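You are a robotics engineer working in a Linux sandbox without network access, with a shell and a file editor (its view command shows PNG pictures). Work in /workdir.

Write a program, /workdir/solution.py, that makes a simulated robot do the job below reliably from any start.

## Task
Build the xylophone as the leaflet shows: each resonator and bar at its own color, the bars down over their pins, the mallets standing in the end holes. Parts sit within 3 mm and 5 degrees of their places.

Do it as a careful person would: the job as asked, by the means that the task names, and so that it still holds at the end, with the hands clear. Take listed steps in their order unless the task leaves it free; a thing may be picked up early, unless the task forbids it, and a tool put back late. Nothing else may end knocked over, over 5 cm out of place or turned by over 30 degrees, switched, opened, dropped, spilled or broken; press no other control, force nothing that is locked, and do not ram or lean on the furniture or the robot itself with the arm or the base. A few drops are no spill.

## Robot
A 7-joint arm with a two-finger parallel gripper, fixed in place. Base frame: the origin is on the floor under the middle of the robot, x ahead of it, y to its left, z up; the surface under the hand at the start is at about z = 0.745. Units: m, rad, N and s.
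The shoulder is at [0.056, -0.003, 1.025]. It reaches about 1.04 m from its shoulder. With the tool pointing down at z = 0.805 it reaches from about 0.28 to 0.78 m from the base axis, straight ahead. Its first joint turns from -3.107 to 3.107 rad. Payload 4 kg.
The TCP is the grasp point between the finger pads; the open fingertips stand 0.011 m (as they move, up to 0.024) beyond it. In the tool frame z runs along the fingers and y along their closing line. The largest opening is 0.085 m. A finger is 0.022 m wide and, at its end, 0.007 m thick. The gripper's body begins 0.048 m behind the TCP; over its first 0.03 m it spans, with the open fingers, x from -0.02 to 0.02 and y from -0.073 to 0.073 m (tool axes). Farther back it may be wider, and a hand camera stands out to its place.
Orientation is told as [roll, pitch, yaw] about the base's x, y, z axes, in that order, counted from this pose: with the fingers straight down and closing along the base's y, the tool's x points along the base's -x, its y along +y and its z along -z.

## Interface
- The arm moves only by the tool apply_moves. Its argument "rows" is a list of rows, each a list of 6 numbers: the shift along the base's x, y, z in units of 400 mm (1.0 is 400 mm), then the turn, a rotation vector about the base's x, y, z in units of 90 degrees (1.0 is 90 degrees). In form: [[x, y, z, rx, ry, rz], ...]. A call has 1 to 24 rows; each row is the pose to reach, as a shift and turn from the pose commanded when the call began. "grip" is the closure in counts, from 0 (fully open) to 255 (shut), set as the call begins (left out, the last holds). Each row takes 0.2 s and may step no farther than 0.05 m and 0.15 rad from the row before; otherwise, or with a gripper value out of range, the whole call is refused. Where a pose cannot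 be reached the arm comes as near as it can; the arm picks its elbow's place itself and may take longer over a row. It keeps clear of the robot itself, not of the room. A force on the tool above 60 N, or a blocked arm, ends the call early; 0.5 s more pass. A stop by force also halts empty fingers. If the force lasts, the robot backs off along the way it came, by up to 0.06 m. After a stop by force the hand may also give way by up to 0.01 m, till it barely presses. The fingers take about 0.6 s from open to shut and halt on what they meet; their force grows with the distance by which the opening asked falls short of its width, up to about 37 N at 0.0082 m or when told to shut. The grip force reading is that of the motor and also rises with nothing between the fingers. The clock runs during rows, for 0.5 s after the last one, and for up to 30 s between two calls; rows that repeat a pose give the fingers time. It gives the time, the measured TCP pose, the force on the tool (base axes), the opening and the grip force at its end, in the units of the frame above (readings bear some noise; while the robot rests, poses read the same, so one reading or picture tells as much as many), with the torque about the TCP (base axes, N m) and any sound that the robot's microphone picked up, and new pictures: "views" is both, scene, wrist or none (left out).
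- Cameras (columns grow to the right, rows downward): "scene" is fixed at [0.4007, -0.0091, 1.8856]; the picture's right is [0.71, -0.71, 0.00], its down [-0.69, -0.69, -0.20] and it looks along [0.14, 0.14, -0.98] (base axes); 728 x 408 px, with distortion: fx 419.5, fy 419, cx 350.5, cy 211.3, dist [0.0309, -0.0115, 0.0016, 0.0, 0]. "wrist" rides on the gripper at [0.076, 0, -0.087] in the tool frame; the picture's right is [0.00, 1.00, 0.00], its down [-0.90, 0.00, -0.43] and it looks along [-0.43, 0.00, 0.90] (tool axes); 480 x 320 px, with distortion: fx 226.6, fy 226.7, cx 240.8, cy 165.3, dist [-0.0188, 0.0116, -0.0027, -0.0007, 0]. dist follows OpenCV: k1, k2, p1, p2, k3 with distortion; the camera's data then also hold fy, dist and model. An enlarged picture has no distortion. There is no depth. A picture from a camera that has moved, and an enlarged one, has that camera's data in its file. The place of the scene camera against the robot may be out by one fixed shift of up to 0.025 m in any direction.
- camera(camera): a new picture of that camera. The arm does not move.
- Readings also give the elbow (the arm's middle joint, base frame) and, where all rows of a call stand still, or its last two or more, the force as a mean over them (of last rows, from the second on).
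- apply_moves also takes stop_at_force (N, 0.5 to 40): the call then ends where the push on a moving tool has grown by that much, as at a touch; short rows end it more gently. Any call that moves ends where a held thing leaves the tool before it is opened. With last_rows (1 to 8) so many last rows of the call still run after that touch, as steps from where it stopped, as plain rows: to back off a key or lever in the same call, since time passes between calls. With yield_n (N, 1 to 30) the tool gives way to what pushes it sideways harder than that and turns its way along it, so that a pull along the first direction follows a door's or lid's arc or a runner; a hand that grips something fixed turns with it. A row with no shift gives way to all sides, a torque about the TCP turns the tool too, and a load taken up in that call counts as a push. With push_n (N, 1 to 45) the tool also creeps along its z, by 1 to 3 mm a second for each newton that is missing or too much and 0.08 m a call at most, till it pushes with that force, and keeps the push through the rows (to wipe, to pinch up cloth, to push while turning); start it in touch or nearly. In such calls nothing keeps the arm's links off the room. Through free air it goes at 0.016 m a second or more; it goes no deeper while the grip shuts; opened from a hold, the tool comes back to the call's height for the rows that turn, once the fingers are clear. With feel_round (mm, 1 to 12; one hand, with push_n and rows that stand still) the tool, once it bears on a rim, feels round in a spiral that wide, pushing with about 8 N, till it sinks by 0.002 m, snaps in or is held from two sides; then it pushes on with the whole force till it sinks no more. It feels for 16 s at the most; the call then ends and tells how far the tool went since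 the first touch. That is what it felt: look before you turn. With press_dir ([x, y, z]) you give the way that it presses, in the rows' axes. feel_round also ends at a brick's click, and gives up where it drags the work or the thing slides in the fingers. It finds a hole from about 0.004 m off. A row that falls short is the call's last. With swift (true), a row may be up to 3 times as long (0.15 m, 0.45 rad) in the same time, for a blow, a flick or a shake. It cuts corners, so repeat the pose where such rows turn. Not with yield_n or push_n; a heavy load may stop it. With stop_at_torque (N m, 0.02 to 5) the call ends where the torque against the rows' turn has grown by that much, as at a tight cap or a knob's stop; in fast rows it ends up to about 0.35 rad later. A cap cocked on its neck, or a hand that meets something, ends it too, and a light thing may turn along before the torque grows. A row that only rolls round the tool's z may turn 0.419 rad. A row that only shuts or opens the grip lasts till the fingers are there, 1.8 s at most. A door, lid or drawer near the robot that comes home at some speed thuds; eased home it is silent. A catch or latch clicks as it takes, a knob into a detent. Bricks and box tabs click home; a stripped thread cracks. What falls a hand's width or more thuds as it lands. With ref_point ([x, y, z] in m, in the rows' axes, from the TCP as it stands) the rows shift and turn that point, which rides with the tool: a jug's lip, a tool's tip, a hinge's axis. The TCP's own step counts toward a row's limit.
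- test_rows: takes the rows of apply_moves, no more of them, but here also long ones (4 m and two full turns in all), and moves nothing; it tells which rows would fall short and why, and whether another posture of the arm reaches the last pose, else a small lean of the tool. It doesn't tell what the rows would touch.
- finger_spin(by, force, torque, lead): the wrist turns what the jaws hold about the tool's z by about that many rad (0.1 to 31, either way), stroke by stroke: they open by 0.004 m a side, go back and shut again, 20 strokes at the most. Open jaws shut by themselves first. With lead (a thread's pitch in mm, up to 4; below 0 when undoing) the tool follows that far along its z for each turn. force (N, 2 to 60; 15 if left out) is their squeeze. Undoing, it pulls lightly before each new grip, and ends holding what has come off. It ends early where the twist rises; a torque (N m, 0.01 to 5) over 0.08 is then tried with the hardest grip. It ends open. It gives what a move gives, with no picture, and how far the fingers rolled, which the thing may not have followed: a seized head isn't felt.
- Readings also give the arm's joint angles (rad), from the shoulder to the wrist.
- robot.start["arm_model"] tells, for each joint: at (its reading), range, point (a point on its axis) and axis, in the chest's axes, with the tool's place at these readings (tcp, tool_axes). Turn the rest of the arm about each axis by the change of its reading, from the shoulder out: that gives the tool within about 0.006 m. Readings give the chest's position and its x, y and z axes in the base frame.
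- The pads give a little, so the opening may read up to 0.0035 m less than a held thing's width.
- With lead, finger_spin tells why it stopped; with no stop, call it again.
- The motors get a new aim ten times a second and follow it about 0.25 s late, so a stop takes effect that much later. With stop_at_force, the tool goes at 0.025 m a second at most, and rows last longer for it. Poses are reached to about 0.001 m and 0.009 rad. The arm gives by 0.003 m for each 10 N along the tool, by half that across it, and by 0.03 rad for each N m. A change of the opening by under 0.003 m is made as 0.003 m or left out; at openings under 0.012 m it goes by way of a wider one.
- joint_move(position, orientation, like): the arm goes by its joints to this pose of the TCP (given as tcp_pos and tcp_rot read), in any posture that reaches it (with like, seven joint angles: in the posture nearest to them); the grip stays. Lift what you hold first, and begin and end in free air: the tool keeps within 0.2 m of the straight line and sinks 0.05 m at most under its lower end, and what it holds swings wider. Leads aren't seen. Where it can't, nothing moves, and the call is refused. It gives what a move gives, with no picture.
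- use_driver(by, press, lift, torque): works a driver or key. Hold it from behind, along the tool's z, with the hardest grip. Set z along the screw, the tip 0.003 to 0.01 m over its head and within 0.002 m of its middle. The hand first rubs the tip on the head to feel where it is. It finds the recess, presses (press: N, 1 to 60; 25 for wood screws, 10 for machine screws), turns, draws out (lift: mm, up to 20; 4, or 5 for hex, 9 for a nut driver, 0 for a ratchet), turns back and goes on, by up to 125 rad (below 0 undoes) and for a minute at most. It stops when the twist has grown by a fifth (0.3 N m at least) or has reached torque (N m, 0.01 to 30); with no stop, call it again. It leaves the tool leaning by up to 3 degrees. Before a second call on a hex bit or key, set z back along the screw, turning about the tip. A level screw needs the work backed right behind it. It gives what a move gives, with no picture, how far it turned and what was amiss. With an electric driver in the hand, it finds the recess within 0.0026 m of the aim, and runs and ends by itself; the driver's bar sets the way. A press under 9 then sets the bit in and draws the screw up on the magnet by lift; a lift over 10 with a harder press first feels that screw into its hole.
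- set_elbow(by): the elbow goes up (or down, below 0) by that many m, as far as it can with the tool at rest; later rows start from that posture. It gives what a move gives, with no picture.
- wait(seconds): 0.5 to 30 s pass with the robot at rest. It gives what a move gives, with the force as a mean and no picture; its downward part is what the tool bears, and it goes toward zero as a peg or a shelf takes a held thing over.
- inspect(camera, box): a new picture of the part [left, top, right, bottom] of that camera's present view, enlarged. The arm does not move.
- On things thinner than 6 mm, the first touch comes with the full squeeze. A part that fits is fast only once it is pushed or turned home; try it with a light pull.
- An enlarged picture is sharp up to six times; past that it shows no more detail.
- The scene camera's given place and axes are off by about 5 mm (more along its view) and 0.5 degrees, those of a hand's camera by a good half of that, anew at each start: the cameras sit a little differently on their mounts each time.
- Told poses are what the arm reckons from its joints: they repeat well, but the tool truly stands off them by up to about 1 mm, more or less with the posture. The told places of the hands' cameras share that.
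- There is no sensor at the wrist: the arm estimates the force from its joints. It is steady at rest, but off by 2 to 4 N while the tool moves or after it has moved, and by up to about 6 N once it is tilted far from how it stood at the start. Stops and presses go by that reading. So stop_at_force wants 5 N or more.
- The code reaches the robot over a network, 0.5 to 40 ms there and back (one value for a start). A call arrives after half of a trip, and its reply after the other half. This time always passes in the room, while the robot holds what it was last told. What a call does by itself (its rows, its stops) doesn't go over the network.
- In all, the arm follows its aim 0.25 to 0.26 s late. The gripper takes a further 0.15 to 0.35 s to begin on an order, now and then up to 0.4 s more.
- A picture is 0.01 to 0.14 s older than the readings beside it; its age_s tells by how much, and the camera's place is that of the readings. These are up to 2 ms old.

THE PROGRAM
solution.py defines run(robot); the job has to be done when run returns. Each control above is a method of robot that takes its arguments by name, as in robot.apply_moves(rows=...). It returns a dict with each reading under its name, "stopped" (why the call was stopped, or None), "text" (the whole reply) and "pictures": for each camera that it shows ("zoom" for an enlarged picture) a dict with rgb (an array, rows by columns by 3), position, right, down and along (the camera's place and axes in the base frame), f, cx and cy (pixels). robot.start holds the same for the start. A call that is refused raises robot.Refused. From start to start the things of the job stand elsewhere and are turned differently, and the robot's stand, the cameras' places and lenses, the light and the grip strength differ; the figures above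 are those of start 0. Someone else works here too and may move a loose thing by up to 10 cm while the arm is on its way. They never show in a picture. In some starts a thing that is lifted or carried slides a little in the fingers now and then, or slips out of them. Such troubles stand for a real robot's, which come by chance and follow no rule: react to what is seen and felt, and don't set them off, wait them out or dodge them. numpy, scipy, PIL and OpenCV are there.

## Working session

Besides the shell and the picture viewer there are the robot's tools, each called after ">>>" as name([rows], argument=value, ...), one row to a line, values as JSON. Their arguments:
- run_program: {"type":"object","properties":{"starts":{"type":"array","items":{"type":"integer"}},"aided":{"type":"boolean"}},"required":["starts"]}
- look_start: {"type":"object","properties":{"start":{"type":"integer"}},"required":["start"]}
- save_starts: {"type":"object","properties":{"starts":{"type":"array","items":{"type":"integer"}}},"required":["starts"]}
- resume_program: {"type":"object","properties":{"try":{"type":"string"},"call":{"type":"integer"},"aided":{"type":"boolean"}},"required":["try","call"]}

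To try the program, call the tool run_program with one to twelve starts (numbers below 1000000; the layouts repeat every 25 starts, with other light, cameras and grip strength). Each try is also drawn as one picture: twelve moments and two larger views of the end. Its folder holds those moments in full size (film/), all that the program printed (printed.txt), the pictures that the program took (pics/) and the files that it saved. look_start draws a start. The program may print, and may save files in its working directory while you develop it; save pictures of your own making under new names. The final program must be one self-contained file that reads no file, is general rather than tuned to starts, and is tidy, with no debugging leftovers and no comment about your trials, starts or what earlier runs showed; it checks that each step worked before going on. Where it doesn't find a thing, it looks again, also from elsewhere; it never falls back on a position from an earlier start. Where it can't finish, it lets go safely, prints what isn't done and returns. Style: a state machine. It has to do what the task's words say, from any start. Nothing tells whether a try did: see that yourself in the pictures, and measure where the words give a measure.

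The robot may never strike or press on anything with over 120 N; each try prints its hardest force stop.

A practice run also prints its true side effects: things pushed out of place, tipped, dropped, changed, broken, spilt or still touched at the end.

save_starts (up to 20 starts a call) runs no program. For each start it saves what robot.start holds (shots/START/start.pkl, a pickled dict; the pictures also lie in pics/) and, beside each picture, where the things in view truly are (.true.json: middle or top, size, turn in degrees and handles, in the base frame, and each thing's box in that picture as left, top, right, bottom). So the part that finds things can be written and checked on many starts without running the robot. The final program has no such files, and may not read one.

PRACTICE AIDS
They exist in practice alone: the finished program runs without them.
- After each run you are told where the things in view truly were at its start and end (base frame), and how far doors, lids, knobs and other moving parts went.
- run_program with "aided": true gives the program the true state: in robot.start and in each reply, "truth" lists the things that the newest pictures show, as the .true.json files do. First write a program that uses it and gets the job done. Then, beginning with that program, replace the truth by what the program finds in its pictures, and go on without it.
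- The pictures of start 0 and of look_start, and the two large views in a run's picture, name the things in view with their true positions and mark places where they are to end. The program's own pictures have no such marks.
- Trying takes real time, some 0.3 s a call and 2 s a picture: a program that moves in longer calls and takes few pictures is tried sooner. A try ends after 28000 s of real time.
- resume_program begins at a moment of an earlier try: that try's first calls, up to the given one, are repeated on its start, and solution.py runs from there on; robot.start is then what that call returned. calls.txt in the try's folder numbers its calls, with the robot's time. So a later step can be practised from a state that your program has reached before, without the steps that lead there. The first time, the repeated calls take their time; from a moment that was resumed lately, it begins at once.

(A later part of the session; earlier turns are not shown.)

View /workdir/pics/s0.png

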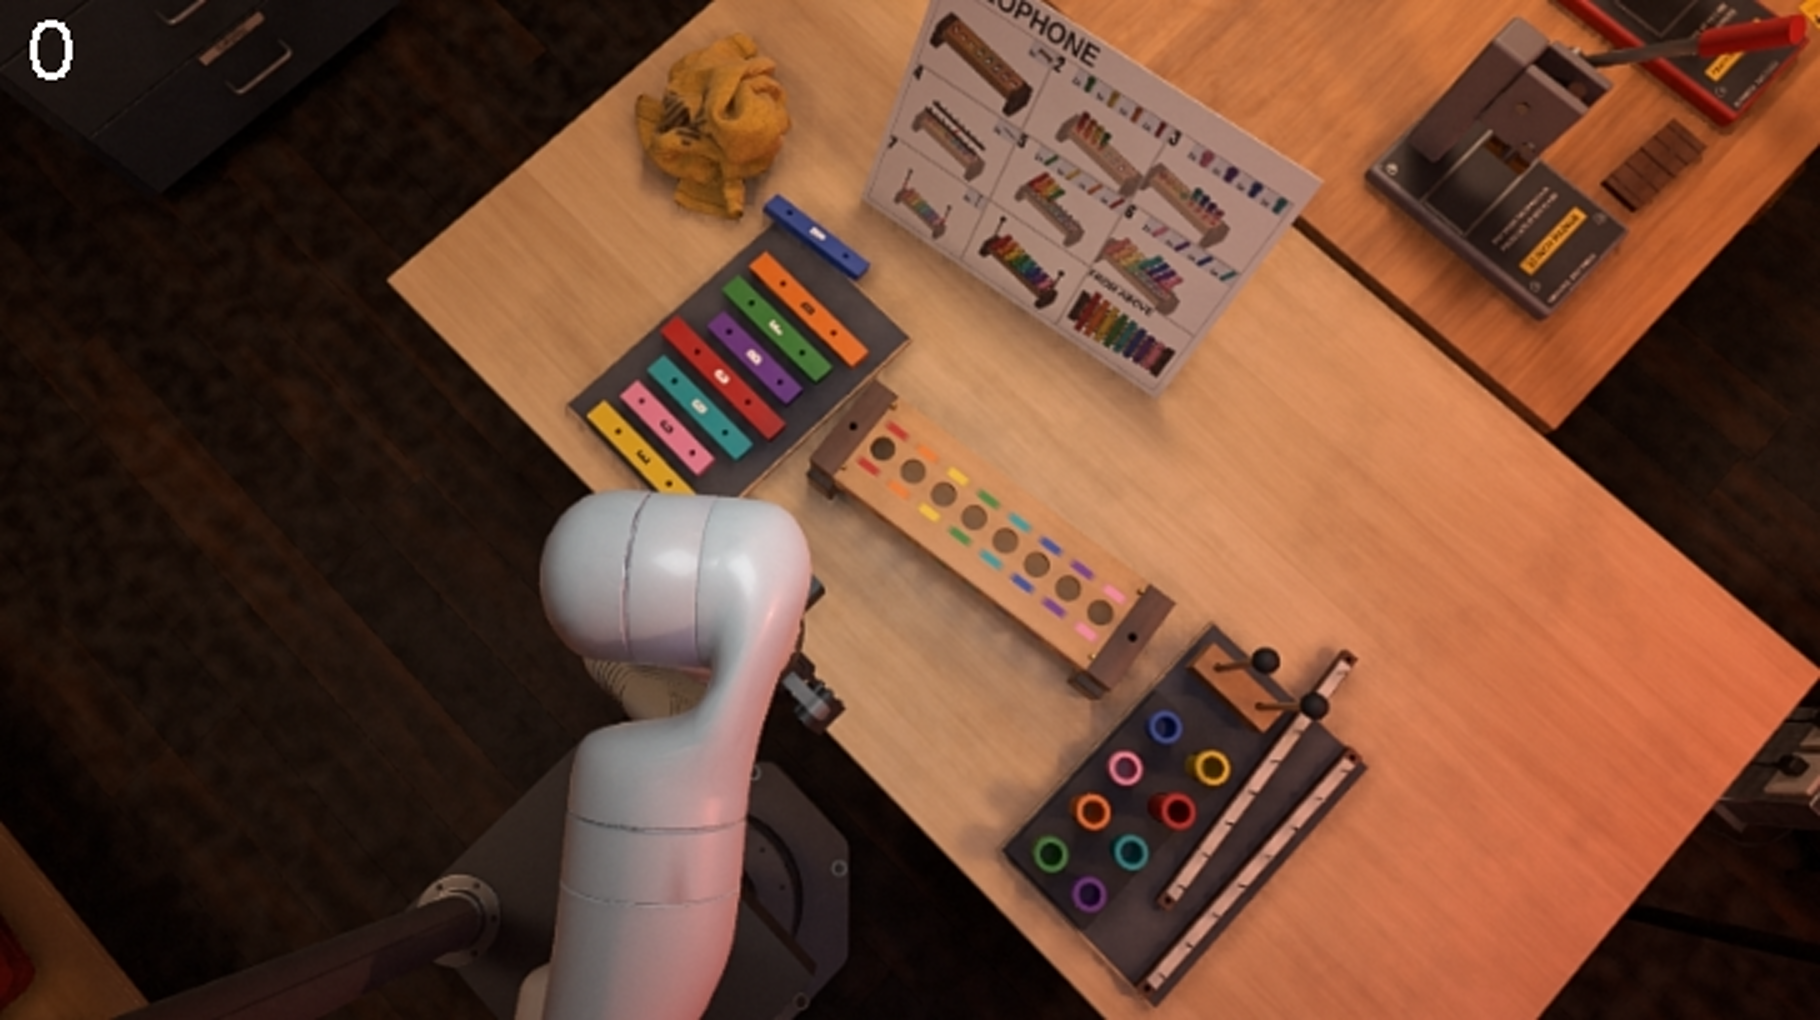

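View /workdir/pics/m0.png

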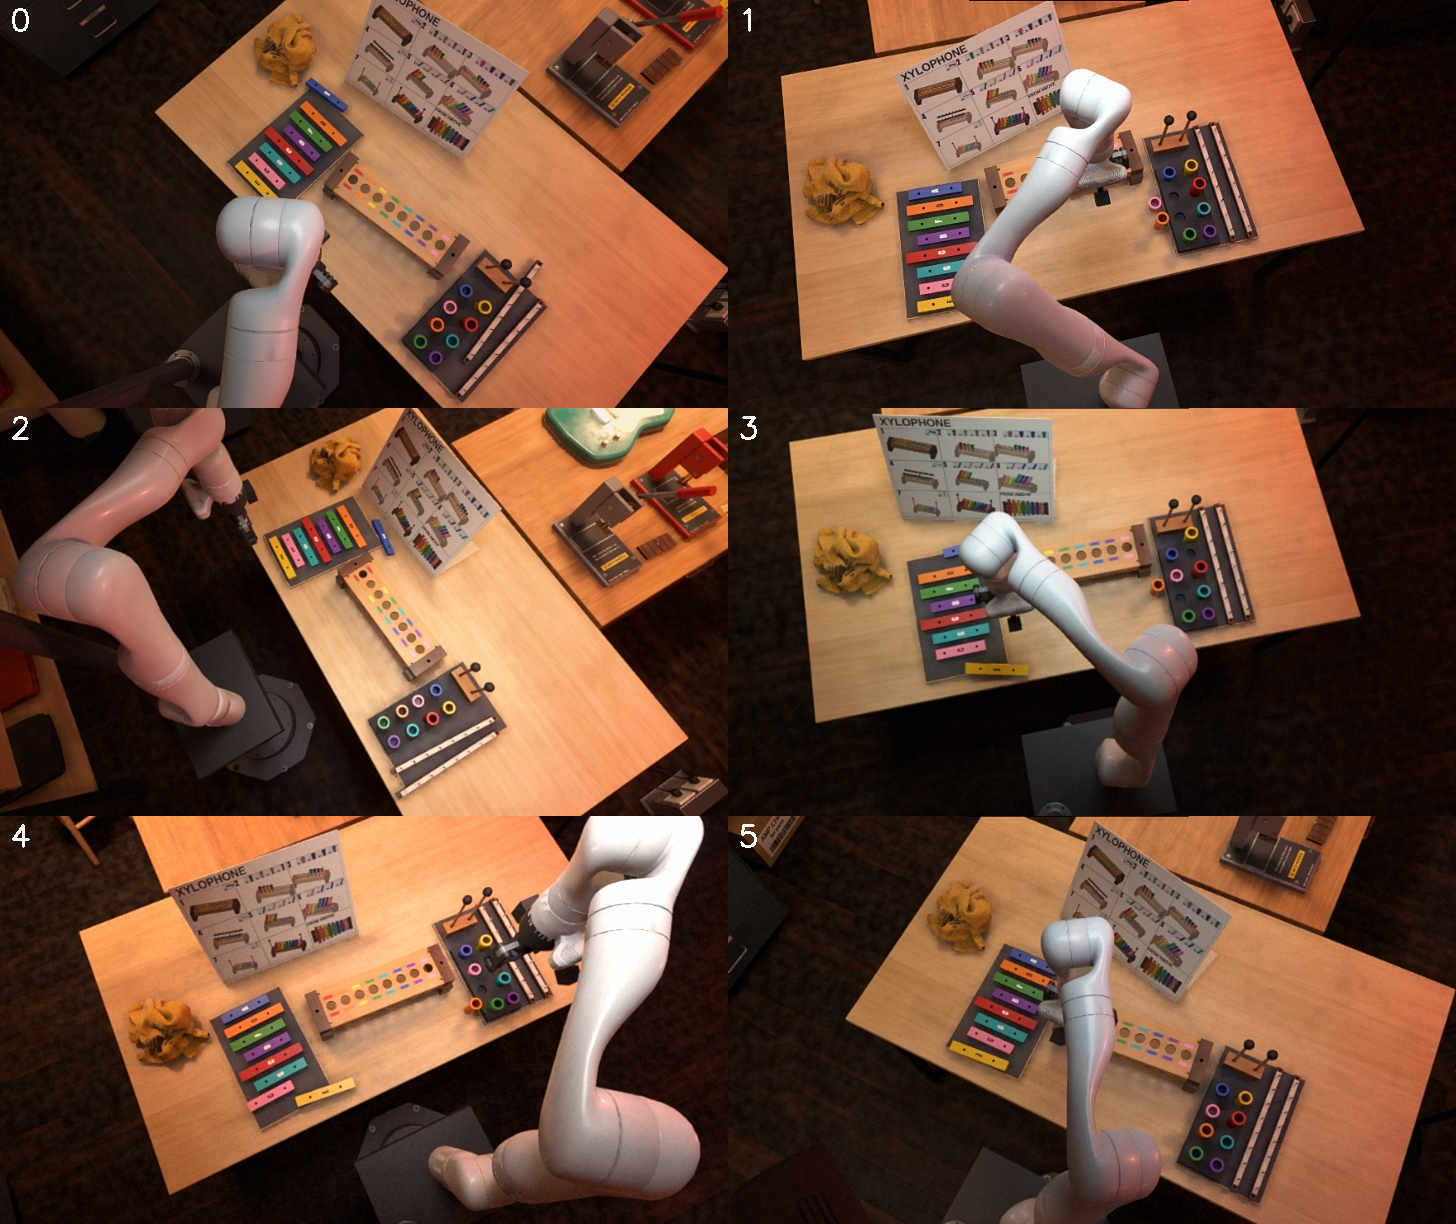

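View /workdir/pics/m6.png

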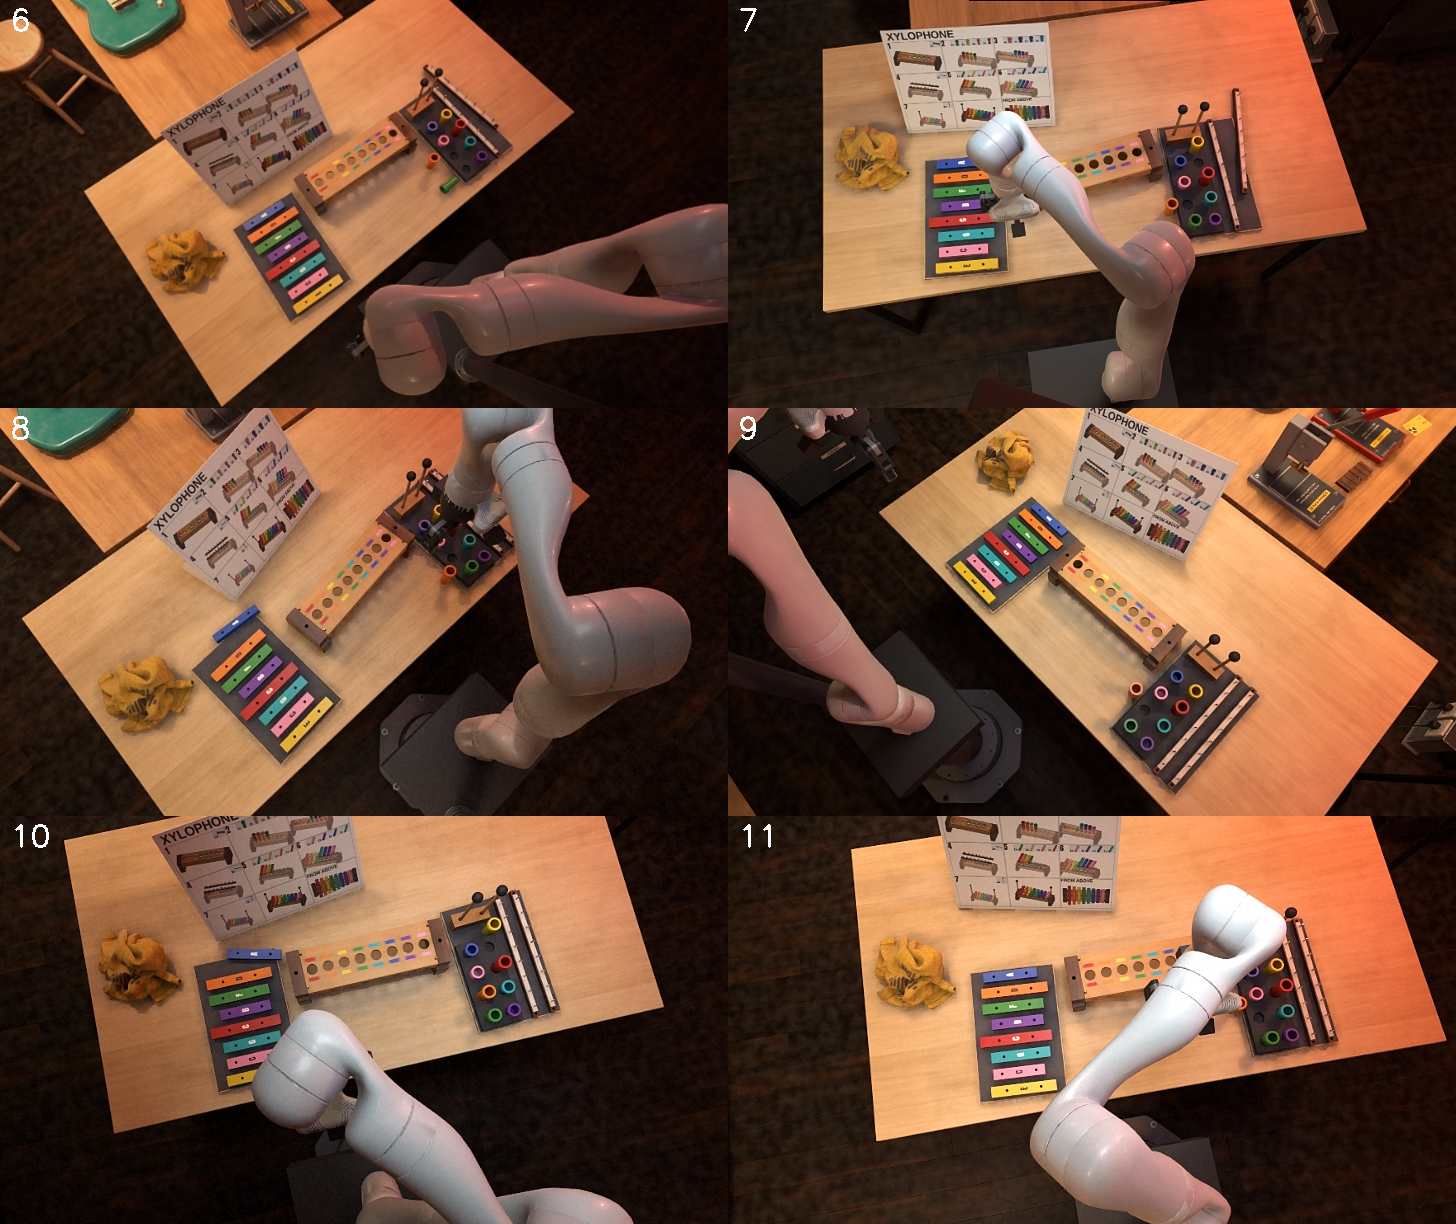

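View /workdir/pics/m12.png

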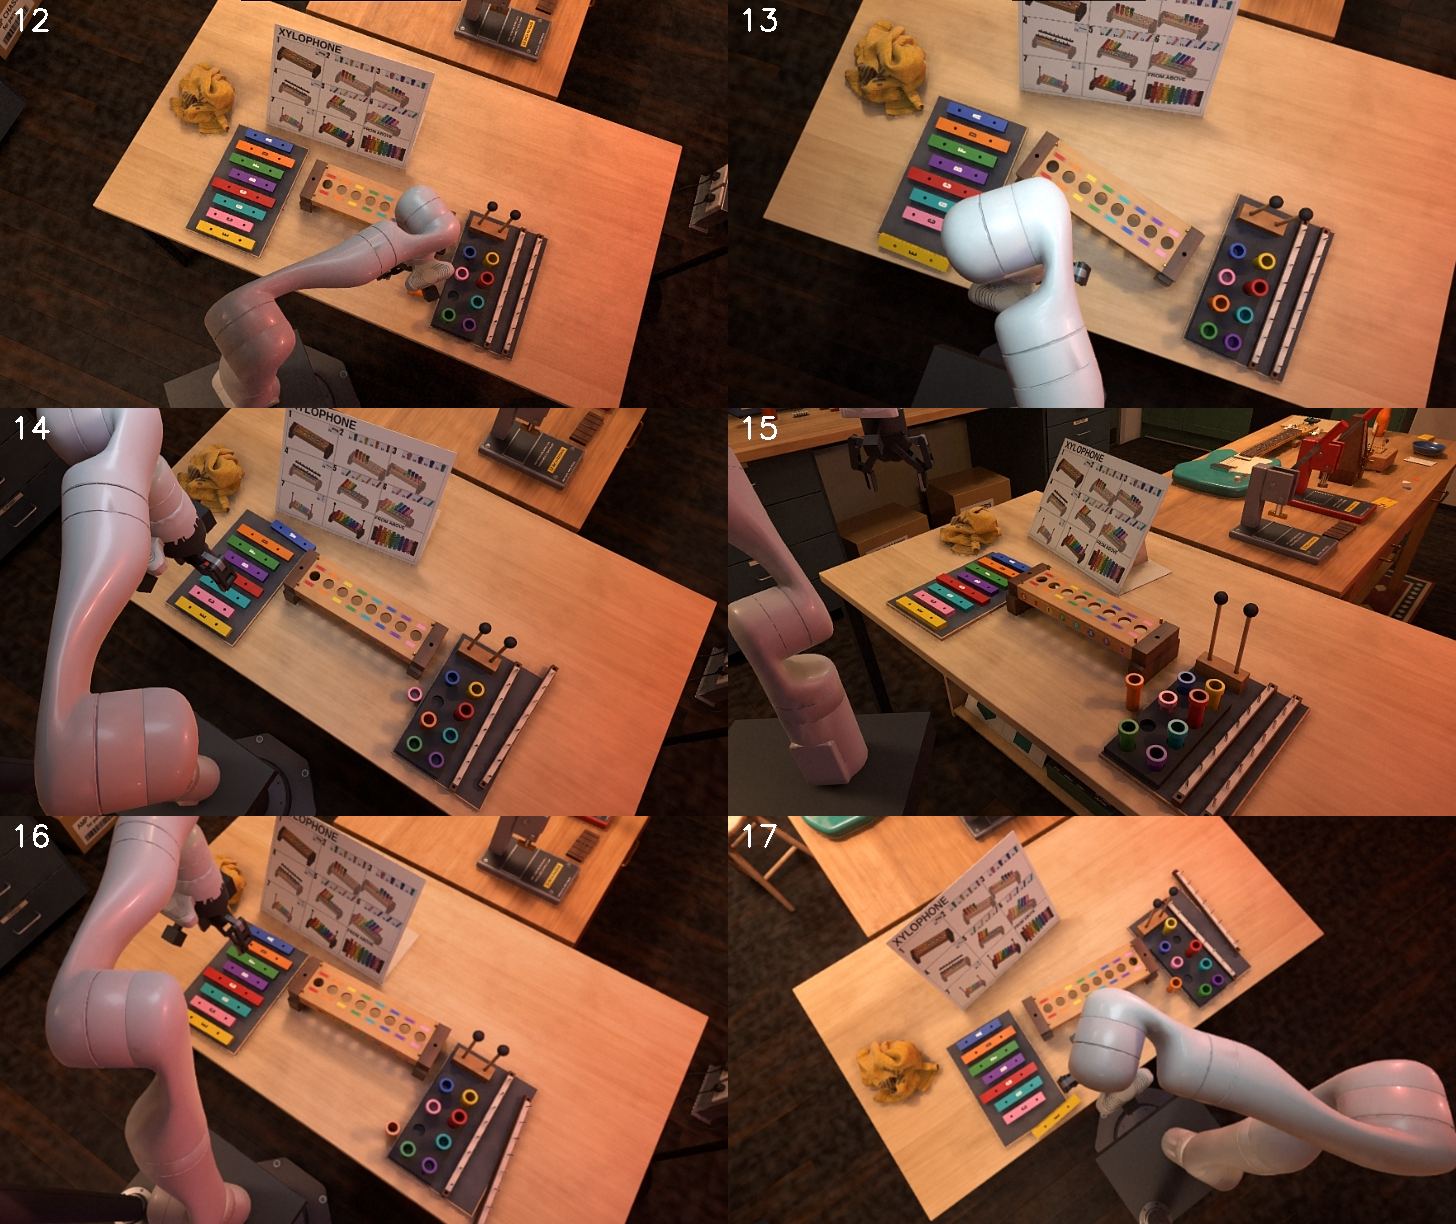

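View /workdir/pics/m18.png

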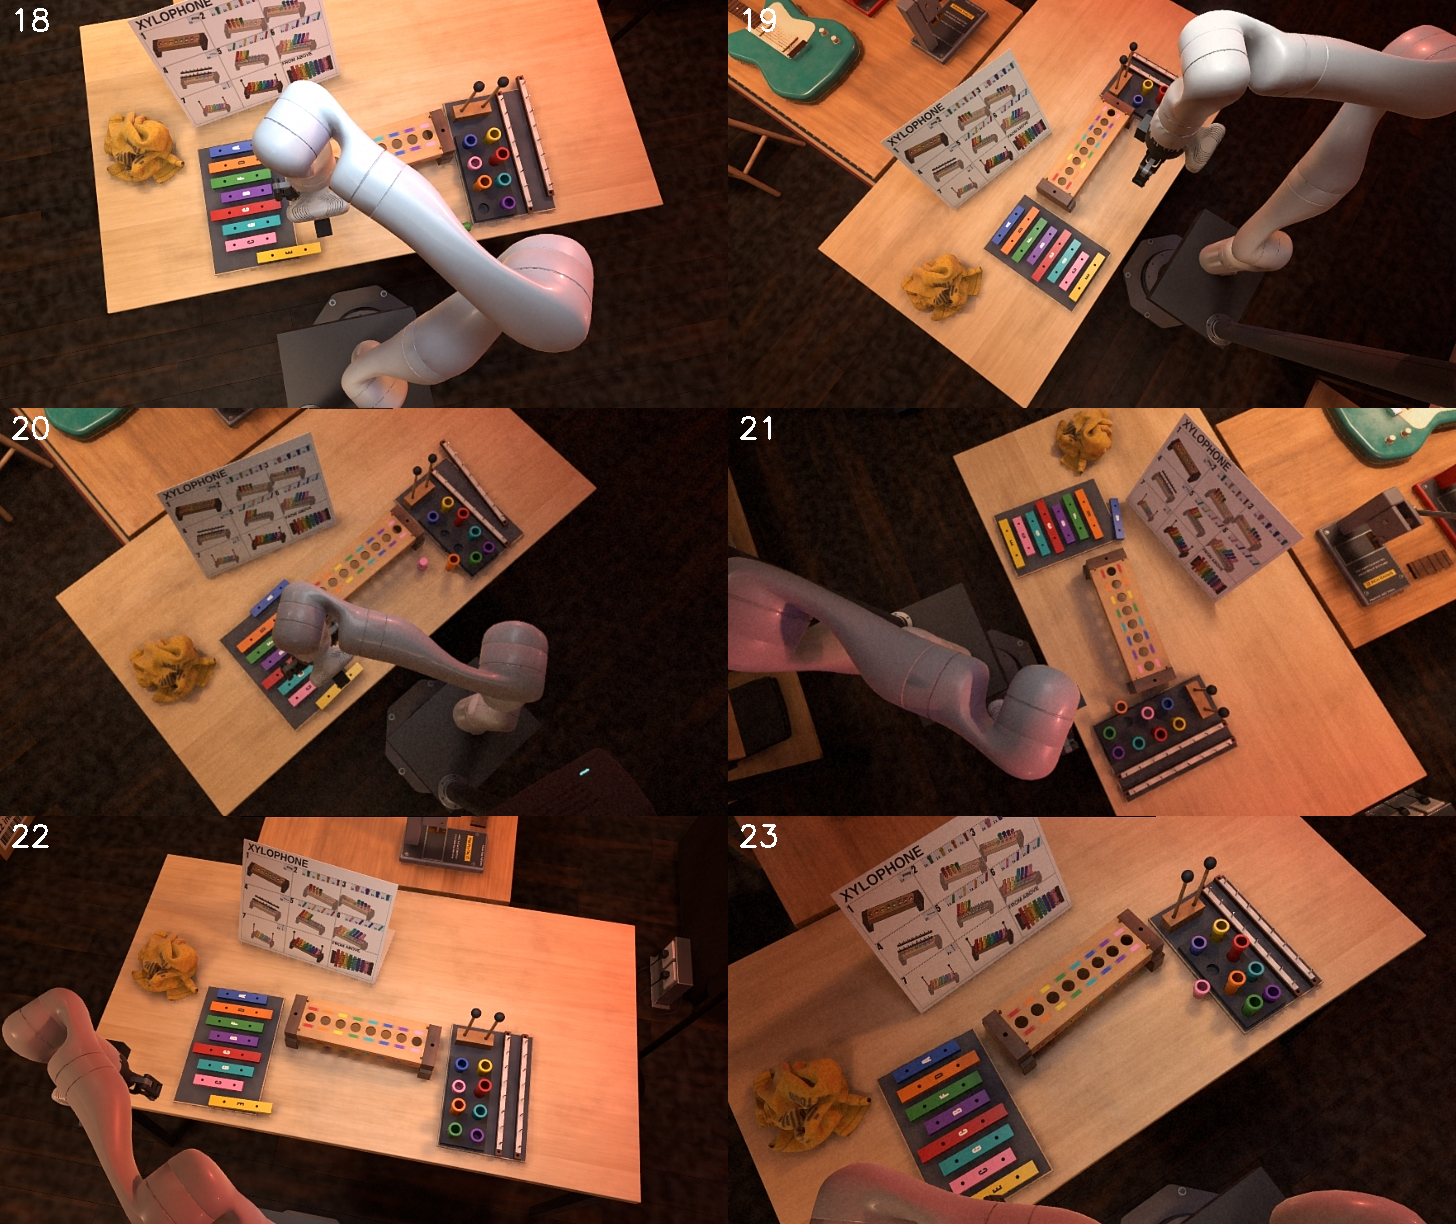

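```bash
cd /workdir; python3 -c "
import json,collections
D=collections.defaultdict(dict)
for s in range(25):
    for c in ('scene','wrist'):
        for t in json.load(open(f'shots/{s}/pics/000_{c}.true.json'))['things']:
            D[t['name']][s]=t
for n,v in D.items():
    print(n,len(v), list(v.values())[0]['size'], set(k for t in v.values() for k in t))
    last=None
    for s,t in v.items():
        if n=='xylophone frame' or 'xylophone bar' not in n and 'resonator' not in n: print('   ',s,t['centre'],t['yaw'],t['tilt'],t['foot_top_z'])
"
```

```text
xylophone frame 25 [0.39, 0.132, 0.097] {'box', 'tilt', 'name', 'size', 'foot_top_z', 'yaw', 'centre'}
    0 [0.61, 0.06, 0.793] -83.0 0 [0.745, 0.842]
    1 [0.604, 0.008, 0.793] -87.0 0 [0.745, 0.842]
    2 [0.601, 0.0, 0.793] -86.0 0 [0.745, 0.842]
    3 [0.575, 0.0, 0.793] -90.0 0 [0.745, 0.842]
    4 [0.546, -0.04, 0.793] -93.0 0 [0.745, 0.842]
    5 [0.564, -0.003, 0.793] -85.0 0 [0.745, 0.842]
    6 [0.606, 0.041, 0.793] -93.0 0 [0.745, 0.842]
    7 [0.604, -0.002, 0.793] -82.0 0 [0.745, 0.842]
    8 [0.56, -0.05, 0.793] -82.0 0 [0.745, 0.842]
    9 [0.631, -0.156, 0.793] -88.0 0 [0.745, 0.842]
    10 [0.625, -0.1, 0.793] -90.0 0 [0.745, 0.842]
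    11 [0.595, -0.052, 0.793] -90.0 0 [0.745, 0.842]
    12 [0.367, -0.435, 0.793] -135.0 0 [0.745, 0.842]
    13 [0.55, -0.036, 0.793] -106.0 0 [0.745, 0.842]
    14 [0.575, -0.1, 0.793] -90.0 0 [0.745, 0.842]
    15 [0.379, -0.434, 0.793] -135.0 0 [0.745, 0.842]
    16 [0.592, -0.009, 0.793] -87.0 0 [0.745, 0.842]
    17 [0.566, -0.058, 0.793] -96.0 0 [0.745, 0.842]
    18 [0.556, -0.107, 0.793] -84.0 0 [0.745, 0.842]
    19 [0.582, -0.058, 0.793] -89.0 0 [0.745, 0.842]
    20 [0.575, -0.05, 0.793] -90.0 0 [0.745, 0.842]
    21 [0.553, -0.108, 0.793] -95.0 0 [0.745, 0.842]
    22 [0.629, -0.095, 0.793] -93.0 0 [0.745, 0.842]
    23 [0.654, -0.032, 0.793] -83.0 0 [0.745, 0.842]
    24 [0.603, 0.047, 0.793] -94.0 0 [0.745, 0.842]
red resonator 25 [0.033, 0.031, 0.08] {'box', 'tilt', 'name', 'size', 'foot_top_z', 'yaw', 'centre'}
red xylophone bar 25 [0.026, 0.18, 0.013] {'box', 'tilt', 'name', 'size', 'foot_top_z', 'yaw', 'centre'}
orange resonator 25 [0.033, 0.031, 0.071] {'box', 'tilt', 'name', 'size', 'foot_top_z', 'yaw', 'centre'}
orange xylophone bar 25 [0.026, 0.17, 0.013] {'box', 'tilt', 'name', 'size', 'foot_top_z', 'yaw', 'centre'}
yellow resonator 25 [0.033, 0.031, 0.063] {'box', 'tilt', 'name', 'size', 'foot_top_z', 'yaw', 'centre'}
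yellow xylophone bar 25 [0.026, 0.16, 0.013] {'box', 'tilt', 'name', 'size', 'foot_top_z', 'yaw', 'centre'}
green resonator 25 [0.033, 0.031, 0.059] {'box', 'tilt', 'name', 'size', 'foot_top_z', 'yaw', 'centre'}
green xylophone bar 25 [0.026, 0.156, 0.013] {'box', 'tilt', 'name', 'size', 'foot_top_z', 'yaw', 'centre'}
teal resonator 25 [0.033, 0.031, 0.053] {'box', 'tilt', 'name', 'size', 'foot_top_z', 'yaw', 'centre'}
teal xylophone bar 25 [0.026, 0.147, 0.013] {'box', 'tilt', 'name', 'size', 'foot_top_z', 'yaw', 'centre'}
blue resonator 25 [0.033, 0.031, 0.047] {'box', 'tilt', 'name', 'size', 'foot_top_z', 'yaw', 'centre'}
blue xylophone bar 25 [0.026, 0.139, 0.013] {'box', 'tilt', 'name', 'size', 'foot_top_z', 'yaw', 'centre'}
purple resonator 25 [0.033, 0.031, 0.041] {'box', 'tilt', 'name', 'size', 'foot_top_z', 'yaw', 'centre'}
purple xylophone bar 25 [0.026, 0.131, 0.013] {'box', 'tilt', 'name', 'size', 'foot_top_z', 'yaw', 'centre'}
pink resonator 25 [0.033, 0.031, 0.039] {'box', 'tilt', 'name', 'size', 'foot_top_z', 'yaw', 'centre'}
```

```bash
cd /workdir; python3 -c "
import json,collections
for s in range(25):
    D={}
    for c in ('scene','wrist'):
        for t in json.load(open(f'shots/{s}/pics/000_{c}.true.json'))['things']:
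            D[t['name']]=t
    print(s,len(D), D['xylophone frame']['centre'],D['xylophone frame']['yaw'], 'redres',D['red resonator']['centre'],D['red resonator']['yaw'],'redbar',D['red xylophone bar']['centre'],D['red xylophone bar']['yaw'])
    for n,t in D.items():
        if n!='xylophone frame' and (t['tilt'] or abs(t['foot_top_z'][0]-0.755)>.0015): print('      ',n,t['centre'],t['yaw'],t['tilt'],t['foot_top_z'])
"
```

```text
0 16 [0.61, 0.06, 0.793] -83.0 redres [0.536, -0.263, 0.795] -90.0 redbar [0.537, 0.398, 0.761] -1.0
       blue xylophone bar [0.733, 0.448, 0.759] -172.0 21 [0.745, 0.773]
1 16 [0.604, 0.008, 0.793] -87.0 redres [0.486, -0.313, 0.795] -90.0 redbar [0.475, 0.353, 0.761] -3.0
       orange resonator [0.424, -0.202, 0.781] -92.0 0 [0.745, 0.816]
       pink resonator [0.477, -0.202, 0.764] -173.0 0 [0.745, 0.784]
2 16 [0.601, 0.0, 0.793] -86.0 redres [0.536, -0.313, 0.795] -90.0 redbar [0.538, 0.347, 0.761] -3.0
       blue xylophone bar [0.737, 0.248, 0.757] 171.0 26 [0.745, 0.768]
3 16 [0.575, 0.0, 0.793] -90.0 redres [0.486, -0.313, 0.795] -90.0 redbar [0.489, 0.331, 0.761] 1.0
       orange resonator [0.465, -0.199, 0.781] -37.0 0 [0.745, 0.816]
       yellow xylophone bar [0.339, 0.247, 0.76] -14.0 16 [0.745, 0.775]
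4 16 [0.546, -0.04, 0.793] -93.0 redres [0.489, -0.366, 0.795] -92.0 redbar [0.496, 0.306, 0.761] 3.0
       orange resonator [0.399, -0.254, 0.781] -122.0 0 [0.745, 0.816]
5 16 [0.564, -0.003, 0.793] -85.0 redres [0.486, -0.313, 0.795] -90.0 redbar [0.495, 0.332, 0.761] 1.0
6 16 [0.606, 0.041, 0.793] -93.0 redres [0.488, -0.283, 0.795] -91.0 redbar [0.49, 0.382, 0.761] -4.0
       orange resonator [0.458, -0.15, 0.781] -67.0 0 [0.745, 0.816]
       green resonator [0.369, -0.151, 0.759] -165.0 85 [0.736, 0.782]
7 16 [0.604, -0.002, 0.793] -82.0 redres [0.536, -0.313, 0.795] -90.0 redbar [0.527, 0.343, 0.761] -4.0
       orange resonator [0.472, -0.206, 0.781] -16.0 0 [0.745, 0.816]
8 16 [0.56, -0.05, 0.793] -82.0 redres [0.486, -0.363, 0.795] -90.0 redbar [0.487, 0.302, 0.761] 4.0
       orange resonator [0.399, -0.252, 0.781] 139.0 0 [0.745, 0.816]
       blue xylophone bar [0.687, 0.255, 0.759] -5.0 20 [0.745, 0.773]
9 16 [0.631, -0.156, 0.793] -88.0 redres [0.536, -0.463, 0.795] -90.0 redbar [0.527, 0.179, 0.761] -1.0
       orange resonator [0.494, -0.356, 0.781] 76.0 0 [0.745, 0.816]
10 16 [0.625, -0.1, 0.793] -90.0 redres [0.537, -0.419, 0.795] -87.0 redbar [0.534, 0.239, 0.761] 0.0
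11 16 [0.595, -0.052, 0.793] -90.0 redres [0.487, -0.37, 0.795] -90.0 redbar [0.483, 0.295, 0.761] -3.0
       orange resonator [0.466, -0.259, 0.781] 34.0 0 [0.745, 0.816]
12 16 [0.367, -0.435, 0.793] -135.0 redres [0.087, -0.607, 0.795] -134.0 redbar [0.555, -0.124, 0.761] -44.0
       orange resonator [0.124, -0.46, 0.759] 140.0 86 [0.741, 0.777]
13 16 [0.55, -0.036, 0.793] -106.0 redres [0.486, -0.366, 0.795] -95.0 redbar [0.488, 0.31, 0.761] -2.0
       yellow xylophone bar [0.331, 0.326, 0.757] -3.0 24 [0.745, 0.769]
14 16 [0.575, -0.1, 0.793] -90.0 redres [0.486, -0.413, 0.795] -90.0 redbar [0.484, 0.239, 0.761] 0.0
       pink resonator [0.47, -0.305, 0.764] 6.0 0 [0.745, 0.784]
15 16 [0.379, -0.434, 0.793] -135.0 redres [0.087, -0.6, 0.795] -135.0 redbar [0.553, -0.135, 0.761] -43.0
       orange resonator [0.151, -0.503, 0.781] -50.0 0 [0.745, 0.816]
16 16 [0.592, -0.009, 0.793] -87.0 redres [0.486, -0.313, 0.795] -90.0 redbar [0.478, 0.333, 0.761] 2.0
       orange resonator [0.39, -0.206, 0.781] 66.0 0 [0.745, 0.816]
17 16 [0.566, -0.058, 0.793] -96.0 redres [0.486, -0.372, 0.795] -87.0 redbar [0.479, 0.292, 0.761] -2.0
       orange resonator [0.432, -0.264, 0.781] 66.0 0 [0.745, 0.816]
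       yellow xylophone bar [0.325, 0.234, 0.76] 6.0 21 [0.745, 0.774]
18 16 [0.556, -0.107, 0.793] -84.0 redres [0.486, -0.413, 0.795] -90.0 redbar [0.484, 0.239, 0.761] 0.0
       green resonator [0.331, -0.284, 0.759] -9.0 85 [0.736, 0.782]
19 16 [0.582, -0.058, 0.793] -89.0 redres [0.486, -0.363, 0.795] -90.0 redbar [0.483, 0.279, 0.761] 0.0
       pink resonator [0.475, -0.254, 0.764] 154.0 0 [0.745, 0.784]
20 16 [0.575, -0.05, 0.793] -90.0 redres [0.486, -0.363, 0.795] -90.0 redbar [0.489, 0.287, 0.761] 0.0
       orange resonator [0.406, -0.254, 0.781] -122.0 0 [0.745, 0.816]
       pink resonator [0.463, -0.198, 0.764] -119.0 180 [0.745, 0.784]
21 16 [0.553, -0.108, 0.793] -95.0 redres [0.486, -0.413, 0.795] -90.0 redbar [0.474, 0.258, 0.761] -3.0
       orange resonator [0.427, -0.311, 0.781] -44.0 0 [0.745, 0.816]
       blue xylophone bar [0.671, 0.194, 0.759] 161.0 14 [0.745, 0.772]
22 16 [0.629, -0.095, 0.793] -93.0 redres [0.536, -0.413, 0.795] -90.0 redbar [0.524, 0.25, 0.761] 1.0
23 16 [0.654, -0.032, 0.793] -83.0 redres [0.536, -0.363, 0.795] -90.0 redbar [0.528, 0.31, 0.761] -3.0
       pink resonator [0.513, -0.256, 0.764] -35.0 0 [0.745, 0.784]
24 16 [0.603, 0.047, 0.793] -94.0 redres [0.487, -0.259, 0.795] -91.0 redbar [0.478, 0.401, 0.761] 2.0
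```

>>> look_start(start=15)

```text
time_s: 0.0
tcp_pos: [0.4546, -0.0695, 1.0647]
tcp_rot: [0.007, 0.0, -0.007]
contact_force: [-0.1, 0.0, 0.2]
ft_torque: [-0.02, 0.0, 0.02]
finger_gap: 0.0851
grip_force: 0.0
joint angles: [0.773, 0.581, 1.606, 1.576, -0.586, 1.59, -2.32]
elbow: [0.2382, 0.1571, 1.3731]
chest position: [-0.0, -0.0002, 1.025]
chest axes: [[1.0, 0.0, 0.0], [0.0, 1.0, 0.0], [0.0, 0.0, 1.0]]
pictures: runs/003_start15/pics/000_scene.png, runs/003_start15/pics/000_wrist.png
```

View /workdir/runs/003_start15/pics/000_scene.png

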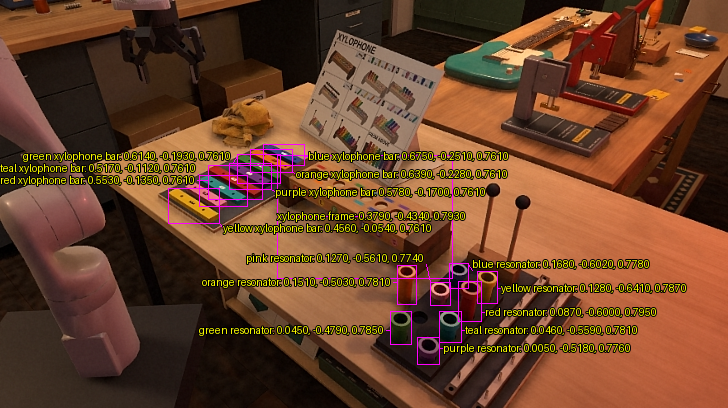

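```bash
mkdir -p /workdir/dev; cd /workdir; cat > dev/base.py <<'EOF'
import numpy as np, cv2, pickle, time
from scipy.spatial.transform import Rotation as Rot
R0=np.diag([-1.,1.,-1.])
def Rz(a): return Rot.from_rotvec([0,0,a]).as_matrix()
def Ry(a): return Rot.from_rotvec([0,a,0]).as_matrix()
def Rx(a): return Rot.from_rotvec([a,0,0]).as_matrix()
class Arm:
    def __init__(s,robot):
        s.r=robot; s.last=robot.start
        s.p=np.array(robot.start['tcp_pos']); s.R=s.rot(robot.start); s.n=0
    def rot(s,d): return Rot.from_euler('xyz',d['tcp_rot']).as_matrix()@R0
    def go(s,p,R=None,step=.045,**kw):
        p=np.array(p,float); R=s.R if R is None else R
        while True:
            dp=p-s.p; rv=Rot.from_matrix(R@s.R.T).as_rotvec()
            n=max(1,int(np.ceil(max(np.linalg.norm(dp)/step,np.linalg.norm(rv)/.14))))
            m=min(n,24)
            rows=[list(dp*(i+1)/n/.4)+list(rv*(i+1)/n/(np.pi/2)) for i in range(m)]
            s.last=s.r.apply_moves(rows=rows,**kw)
            s.p=s.p+dp*m/n; s.R=Rot.from_rotvec(rv*m/n).as_matrix()@s.R
            if s.last['stopped']:
                print('STOP',s.last['text']); s.p=np.array(s.last['tcp_pos']); s.R=s.rot(s.last); break
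            if m==n: break
        return s.last
    def save(s,name,d):
        pickle.dump(dict(d),open(f'{name}.pkl','wb'))
    def shot(s,name,cam='wrist',box=None):
        d=s.r.camera(camera=cam) if box is None else s.r.inspect(camera=cam,box=box)
        s.save(name,d); return d
EOF
cat dev/base.py > solution.py; cat >> solution.py <<'EOF'
def run(robot):
    a=Arm(robot)
    print(robot.start.get('truth'))
    a.go([.35,-.1,1.15]); 
    a.go([.45,.08,1.05],Ry(-.6)@R0); print(a.last['text'])
    d=a.shot('leaf'); print(d['text'])
    d=a.shot('leafz',box=[120,60,360,220]); print(d['text'], {k:(v if k!='rgb' else v.shape) for k,v in d['pictures']['zoom'].items()})
    d=a.shot('leafz',box=[200,100,280,180]); print( {k:(v if k!='rgb' else v.shape) for k,v in d['pictures']['zoom'].items()})
    d=a.shot('leafz',box=[0,0,480,320]); print( {k:(v if k!='rgb' else v.shape) for k,v in d['pictures']['zoom'].items()})
    d=a.shot('leafs','scene',box=[330,0,520,190]); print( {k:(v if k!='rgb' else v.shape) for k,v in d['pictures']['zoom'].items()})
    a.go([.53,.0,1.0],R0); print(a.last['text'])
    a.shot('f'); a.shot('fz',box=[60,40,420,280])
    a.go([.53,.12,.92],R0); a.shot('f2'); a.shot('fz2',box=[120,60,360,220])
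    a.go([.45,-.32,1.05],R0); a.shot('t'); a.shot('tz',box=[120,60,360,260])
    a.go([.45,.32,1.0],R0); a.shot('b'); a.shot('bz',box=[120,20,360,260])
    print(a.last['text'])
EOF
```

```text
(no output)
```

>>> run_program(starts=[5], aided=true)

```text
start 5: the program ran to its end; ended at 14 s after 19 calls; force stops 0; side effects: none; picture: runs/004_start5/film.png
truly, at the start (base frame, m): xylophone frame middle [0.564, -0.003, 0.793], turned -85.0 degrees; red resonator middle [0.486, -0.313, 0.795], turned -90.0 degrees; red xylophone bar middle [0.495, 0.332, 0.761], turned 1.0 degrees; orange resonator middle [0.428, -0.257, 0.791], turned -90.0 degrees; orange xylophone bar middle [0.621, 0.326, 0.761], turned 1.0 degrees; yellow resonator middle [0.544, -0.313, 0.787], turned -90.0 degrees; yellow xylophone bar middle [0.36, 0.337, 0.761], turned -175.0 degrees; green resonator middle [0.37, -0.257, 0.785], turned -90.0 degrees; green xylophone bar middle [0.579, 0.333, 0.761], turned 1.0 degrees; teal resonator middle [0.428, -0.313, 0.781], turned -90.0 degrees; teal xylophone bar middle [0.453, 0.323, 0.761], turned 1.0 degrees; blue resonator middle [0.544, -0.257, 0.778], turned -90.0 degrees; blue xylophone bar middle [0.663, 0.335, 0.761], turned 1.0 degrees; purple resonator middle [0.37, -0.313, 0.776], turned -90.0 degrees; purple xylophone bar middle [0.537, 0.325, 0.761], turned 1.0 degrees; pink resonator middle [0.486, -0.257, 0.774], turned -90.0 degrees
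truly, at the end (base frame, m): xylophone frame middle [0.564, -0.003, 0.793], turned -85.0 degrees; red resonator middle [0.486, -0.313, 0.795], turned -90.0 degrees; red xylophone bar middle [0.495, 0.332, 0.761], turned 1.0 degrees; orange resonator middle [0.428, -0.257, 0.791], turned -90.0 degrees; orange xylophone bar middle [0.621, 0.326, 0.761], turned 1.0 degrees; yellow resonator middle [0.544, -0.313, 0.787], turned -90.0 degrees; yellow xylophone bar middle [0.36, 0.337, 0.761], turned -175.0 degrees; green resonator middle [0.37, -0.257, 0.785], turned -90.0 degrees; green xylophone bar middle [0.579, 0.333, 0.761], turned 1.0 degrees; teal resonator middle [0.428, -0.313, 0.781], turned -90.0 degrees; teal xylophone bar middle [0.453, 0.323, 0.761], turned 1.0 degrees; blue resonator middle [0.544, -0.257, 0.778], turned -90.0 degrees; blue xylophone bar middle [0.663, 0.335, 0.761], turned 1.0 degrees; purple resonator middle [0.37, -0.313, 0.776], turned -90.0 degrees; purple xylophone bar middle [0.537, 0.325, 0.761], turned 1.0 degrees; pink resonator middle [0.486, -0.257, 0.774], turned -90.0 degrees
tre': [0.486, -0.257, 0.774], 'size': [0.033, 0.031, 0.039], 'yaw': -90.0, 'tilt': 0, 'foot_top_z': [0.755, 0.794]}]
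time_s: 3.3
tcp_pos: [0.4498, 0.0804, 1.0495]
tcp_rot: [-0.005, -0.599, -0.002]
contact_force: [1.9, -0.6, 1.9]
ft_torque: [-0.13, 0.3, -0.24]
finger_gap: 0.0852
grip_force: 0.1
joint angles: [-1.705, 0.188, -2.168, 2.126, 0.674, 0.665, 2.269]
elbow: [0.0352, -0.0709, 1.4389]
joints allow a turn about the tool's z of: [5.76, -1.396]
chest position: [-0.0, -0.0001, 1.0248]
chest axes: [[1.0, 0.0, 0.0], [0.0, 1.0, 0.0], [0.0, 0.0, 1.0]]
taken
1.99 times; it has an f, cx and cy of its own {'position': array([0.3371, 0.0813, 1.0782]), 'right': array([ 0.0034,  1.    , -0.0042]), 'down': array([0.5033, 0.0019, 0.8642]), 'along': array([ 0.8642, -0.005 , -0.5033]), 'f': 450.2, 'cx': 241.3, 'cy': 209.7, 'age_s': 0.024, 'rgb': (320, 480, 3)}
{'position': array([0.3371, 0.0813, 1.0782]), 'right': array([ 0.0032,  1.    , -0.004 ]), 'down': array([0.5031, 0.0018, 0.8643]), 'along': array([ 0.8643, -0.0048, -0.5031]), 'f': 906.1, 'cx': 243.1, 'cy': 260.9, 'age_s': 0.034, 'rgb': (320, 480, 3)}
{'position': array([0.3372, 0.0814, 1.0782]), 'right': array([ 0.0029,  1.    , -0.0035]), 'down': array([0.5028, 0.0016, 0.8645]), 'along': array([ 0.8644, -0.0043, -0.5028]), 'f': 225.2, 'cx': 240.1, 'cy': 164.3, 'age_s': 0.054, 'rgb': (320, 480, 3)}
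{'position': array([ 0.1015, -0.1047,  2.1531]), 'right': array([ 0.4524, -0.8918,  0.    ]), 'down': array([-0.8432, -0.4278, -0.3256]), 'along': array([ 0.2904,  0.1473, -0.9455]), 'f': 1201.3, 'cx': 203.8, 'cy': 454.6, 'age_s': 0.085, 'rgb': (409, 728, 3)}
time_s: 5.8
tcp_pos: [0.5298, 0.0007, 0.9998]
tcp_rot: [0.002, 0.004, -0.004]
contact_force: [-0.1, 1.0, 2.2]
ft_torque: [-0.08, 0.01, -0.16]
finger_gap: 0.0852
grip_force: 0.1
joint angles: [-0.583, 0.62, -1.009, 1.445, 0.522, 1.367, 2.691]
elbow: [0.256, -0.1392, 1.371]
joints allow a turn about the tool's z of: [6.283, -0.873]
chest position: [-0.0, -0.0001, 1.0248]
chest axes: [[1.0, 0.0, 0.0], [0.0, 1.0, 0.0], [0.0, 0.0, 1.0]]
time_s: 14.3
tcp_pos: [0.4494, 0.3208, 0.9995]
tcp_rot: [-0.002, 0.004, 0.0]
contact_force: [1.4, -1.5, 1.5]
ft_torque: [0.21, 0.36, -0.23]
finger_gap: 0.0852
grip_force: 0.0
joint angles: [0.079, 0.888, -1.391, 1.311, 0.866, 1.602, 1.805]
elbow: [0.3822, 0.015, 1.295]
joints allow a turn about the tool's z of: [5.585, -1.396]
chest position: [-0.0, -0.0, 1.0248]
chest axes: [[1.0, 0.0001, 0.0], [-0.0001, 1.0, 0.0], [0.0, 0.0, 1.0]]
```

```bash
cd /workdir; ls runs/004_start5 runs/004_start5/pics; cat runs/004_start5/calls.txt; python3 -c "
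import cv2,glob,numpy as np
fs=sorted(glob.glob('runs/004_start5/pics/*.png'))
ims=[cv2.resize(cv2.imread(f),(480,320)) for f in fs[2:]]
while len(ims)%3: ims.append(ims[0]*0)
cv2.imwrite('pics/a.png',np.vstack([np.hstack(ims[i:i+3]) for i in range(0,len(ims),3)]))
"
```

```text
runs/004_start5:
b.pkl
bz.pkl
calls.txt
f.pkl
f2.pkl
film
film.png
fz.pkl
fz2.pkl
leaf.pkl
leafs.pkl
leafz.pkl
pics
printed.txt
solution.py
t.pkl
tz.pkl

runs/004_start5/pics:
000_scene.json
000_scene.png
000_wrist.json
000_wrist.png
003_wrist.json
003_wrist.png
004_zoom.json
004_zoom.png
005_zoom.json
005_zoom.png
006_zoom.json
006_zoom.png
007_zoom.json
007_zoom.png
010_wrist.json
010_wrist.png
011_zoom.json
011_zoom.png
013_wrist.json
013_wrist.png
014_zoom.json
014_zoom.png
016_wrist.json
016_wrist.png
017_zoom.json
017_zoom.png
020_wrist.json
020_wrist.png
021_zoom.json
021_zoom.png
1 1.6 s apply_moves
2 3.3 s apply_moves
3 3.3 s camera
4 3.3 s inspect
5 3.3 s inspect
6 3.4 s inspect
7 3.4 s inspect
8 5.8 s apply_moves
9 5.8 s camera
10 5.8 s inspect
11 7.8 s apply_moves
12 7.8 s camera
13 7.8 s inspect
14 10.7 s apply_moves
15 10.7 s camera
16 10.7 s inspect
17 14.3 s apply_moves
18 14.3 s camera
19 14.3 s inspect
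```

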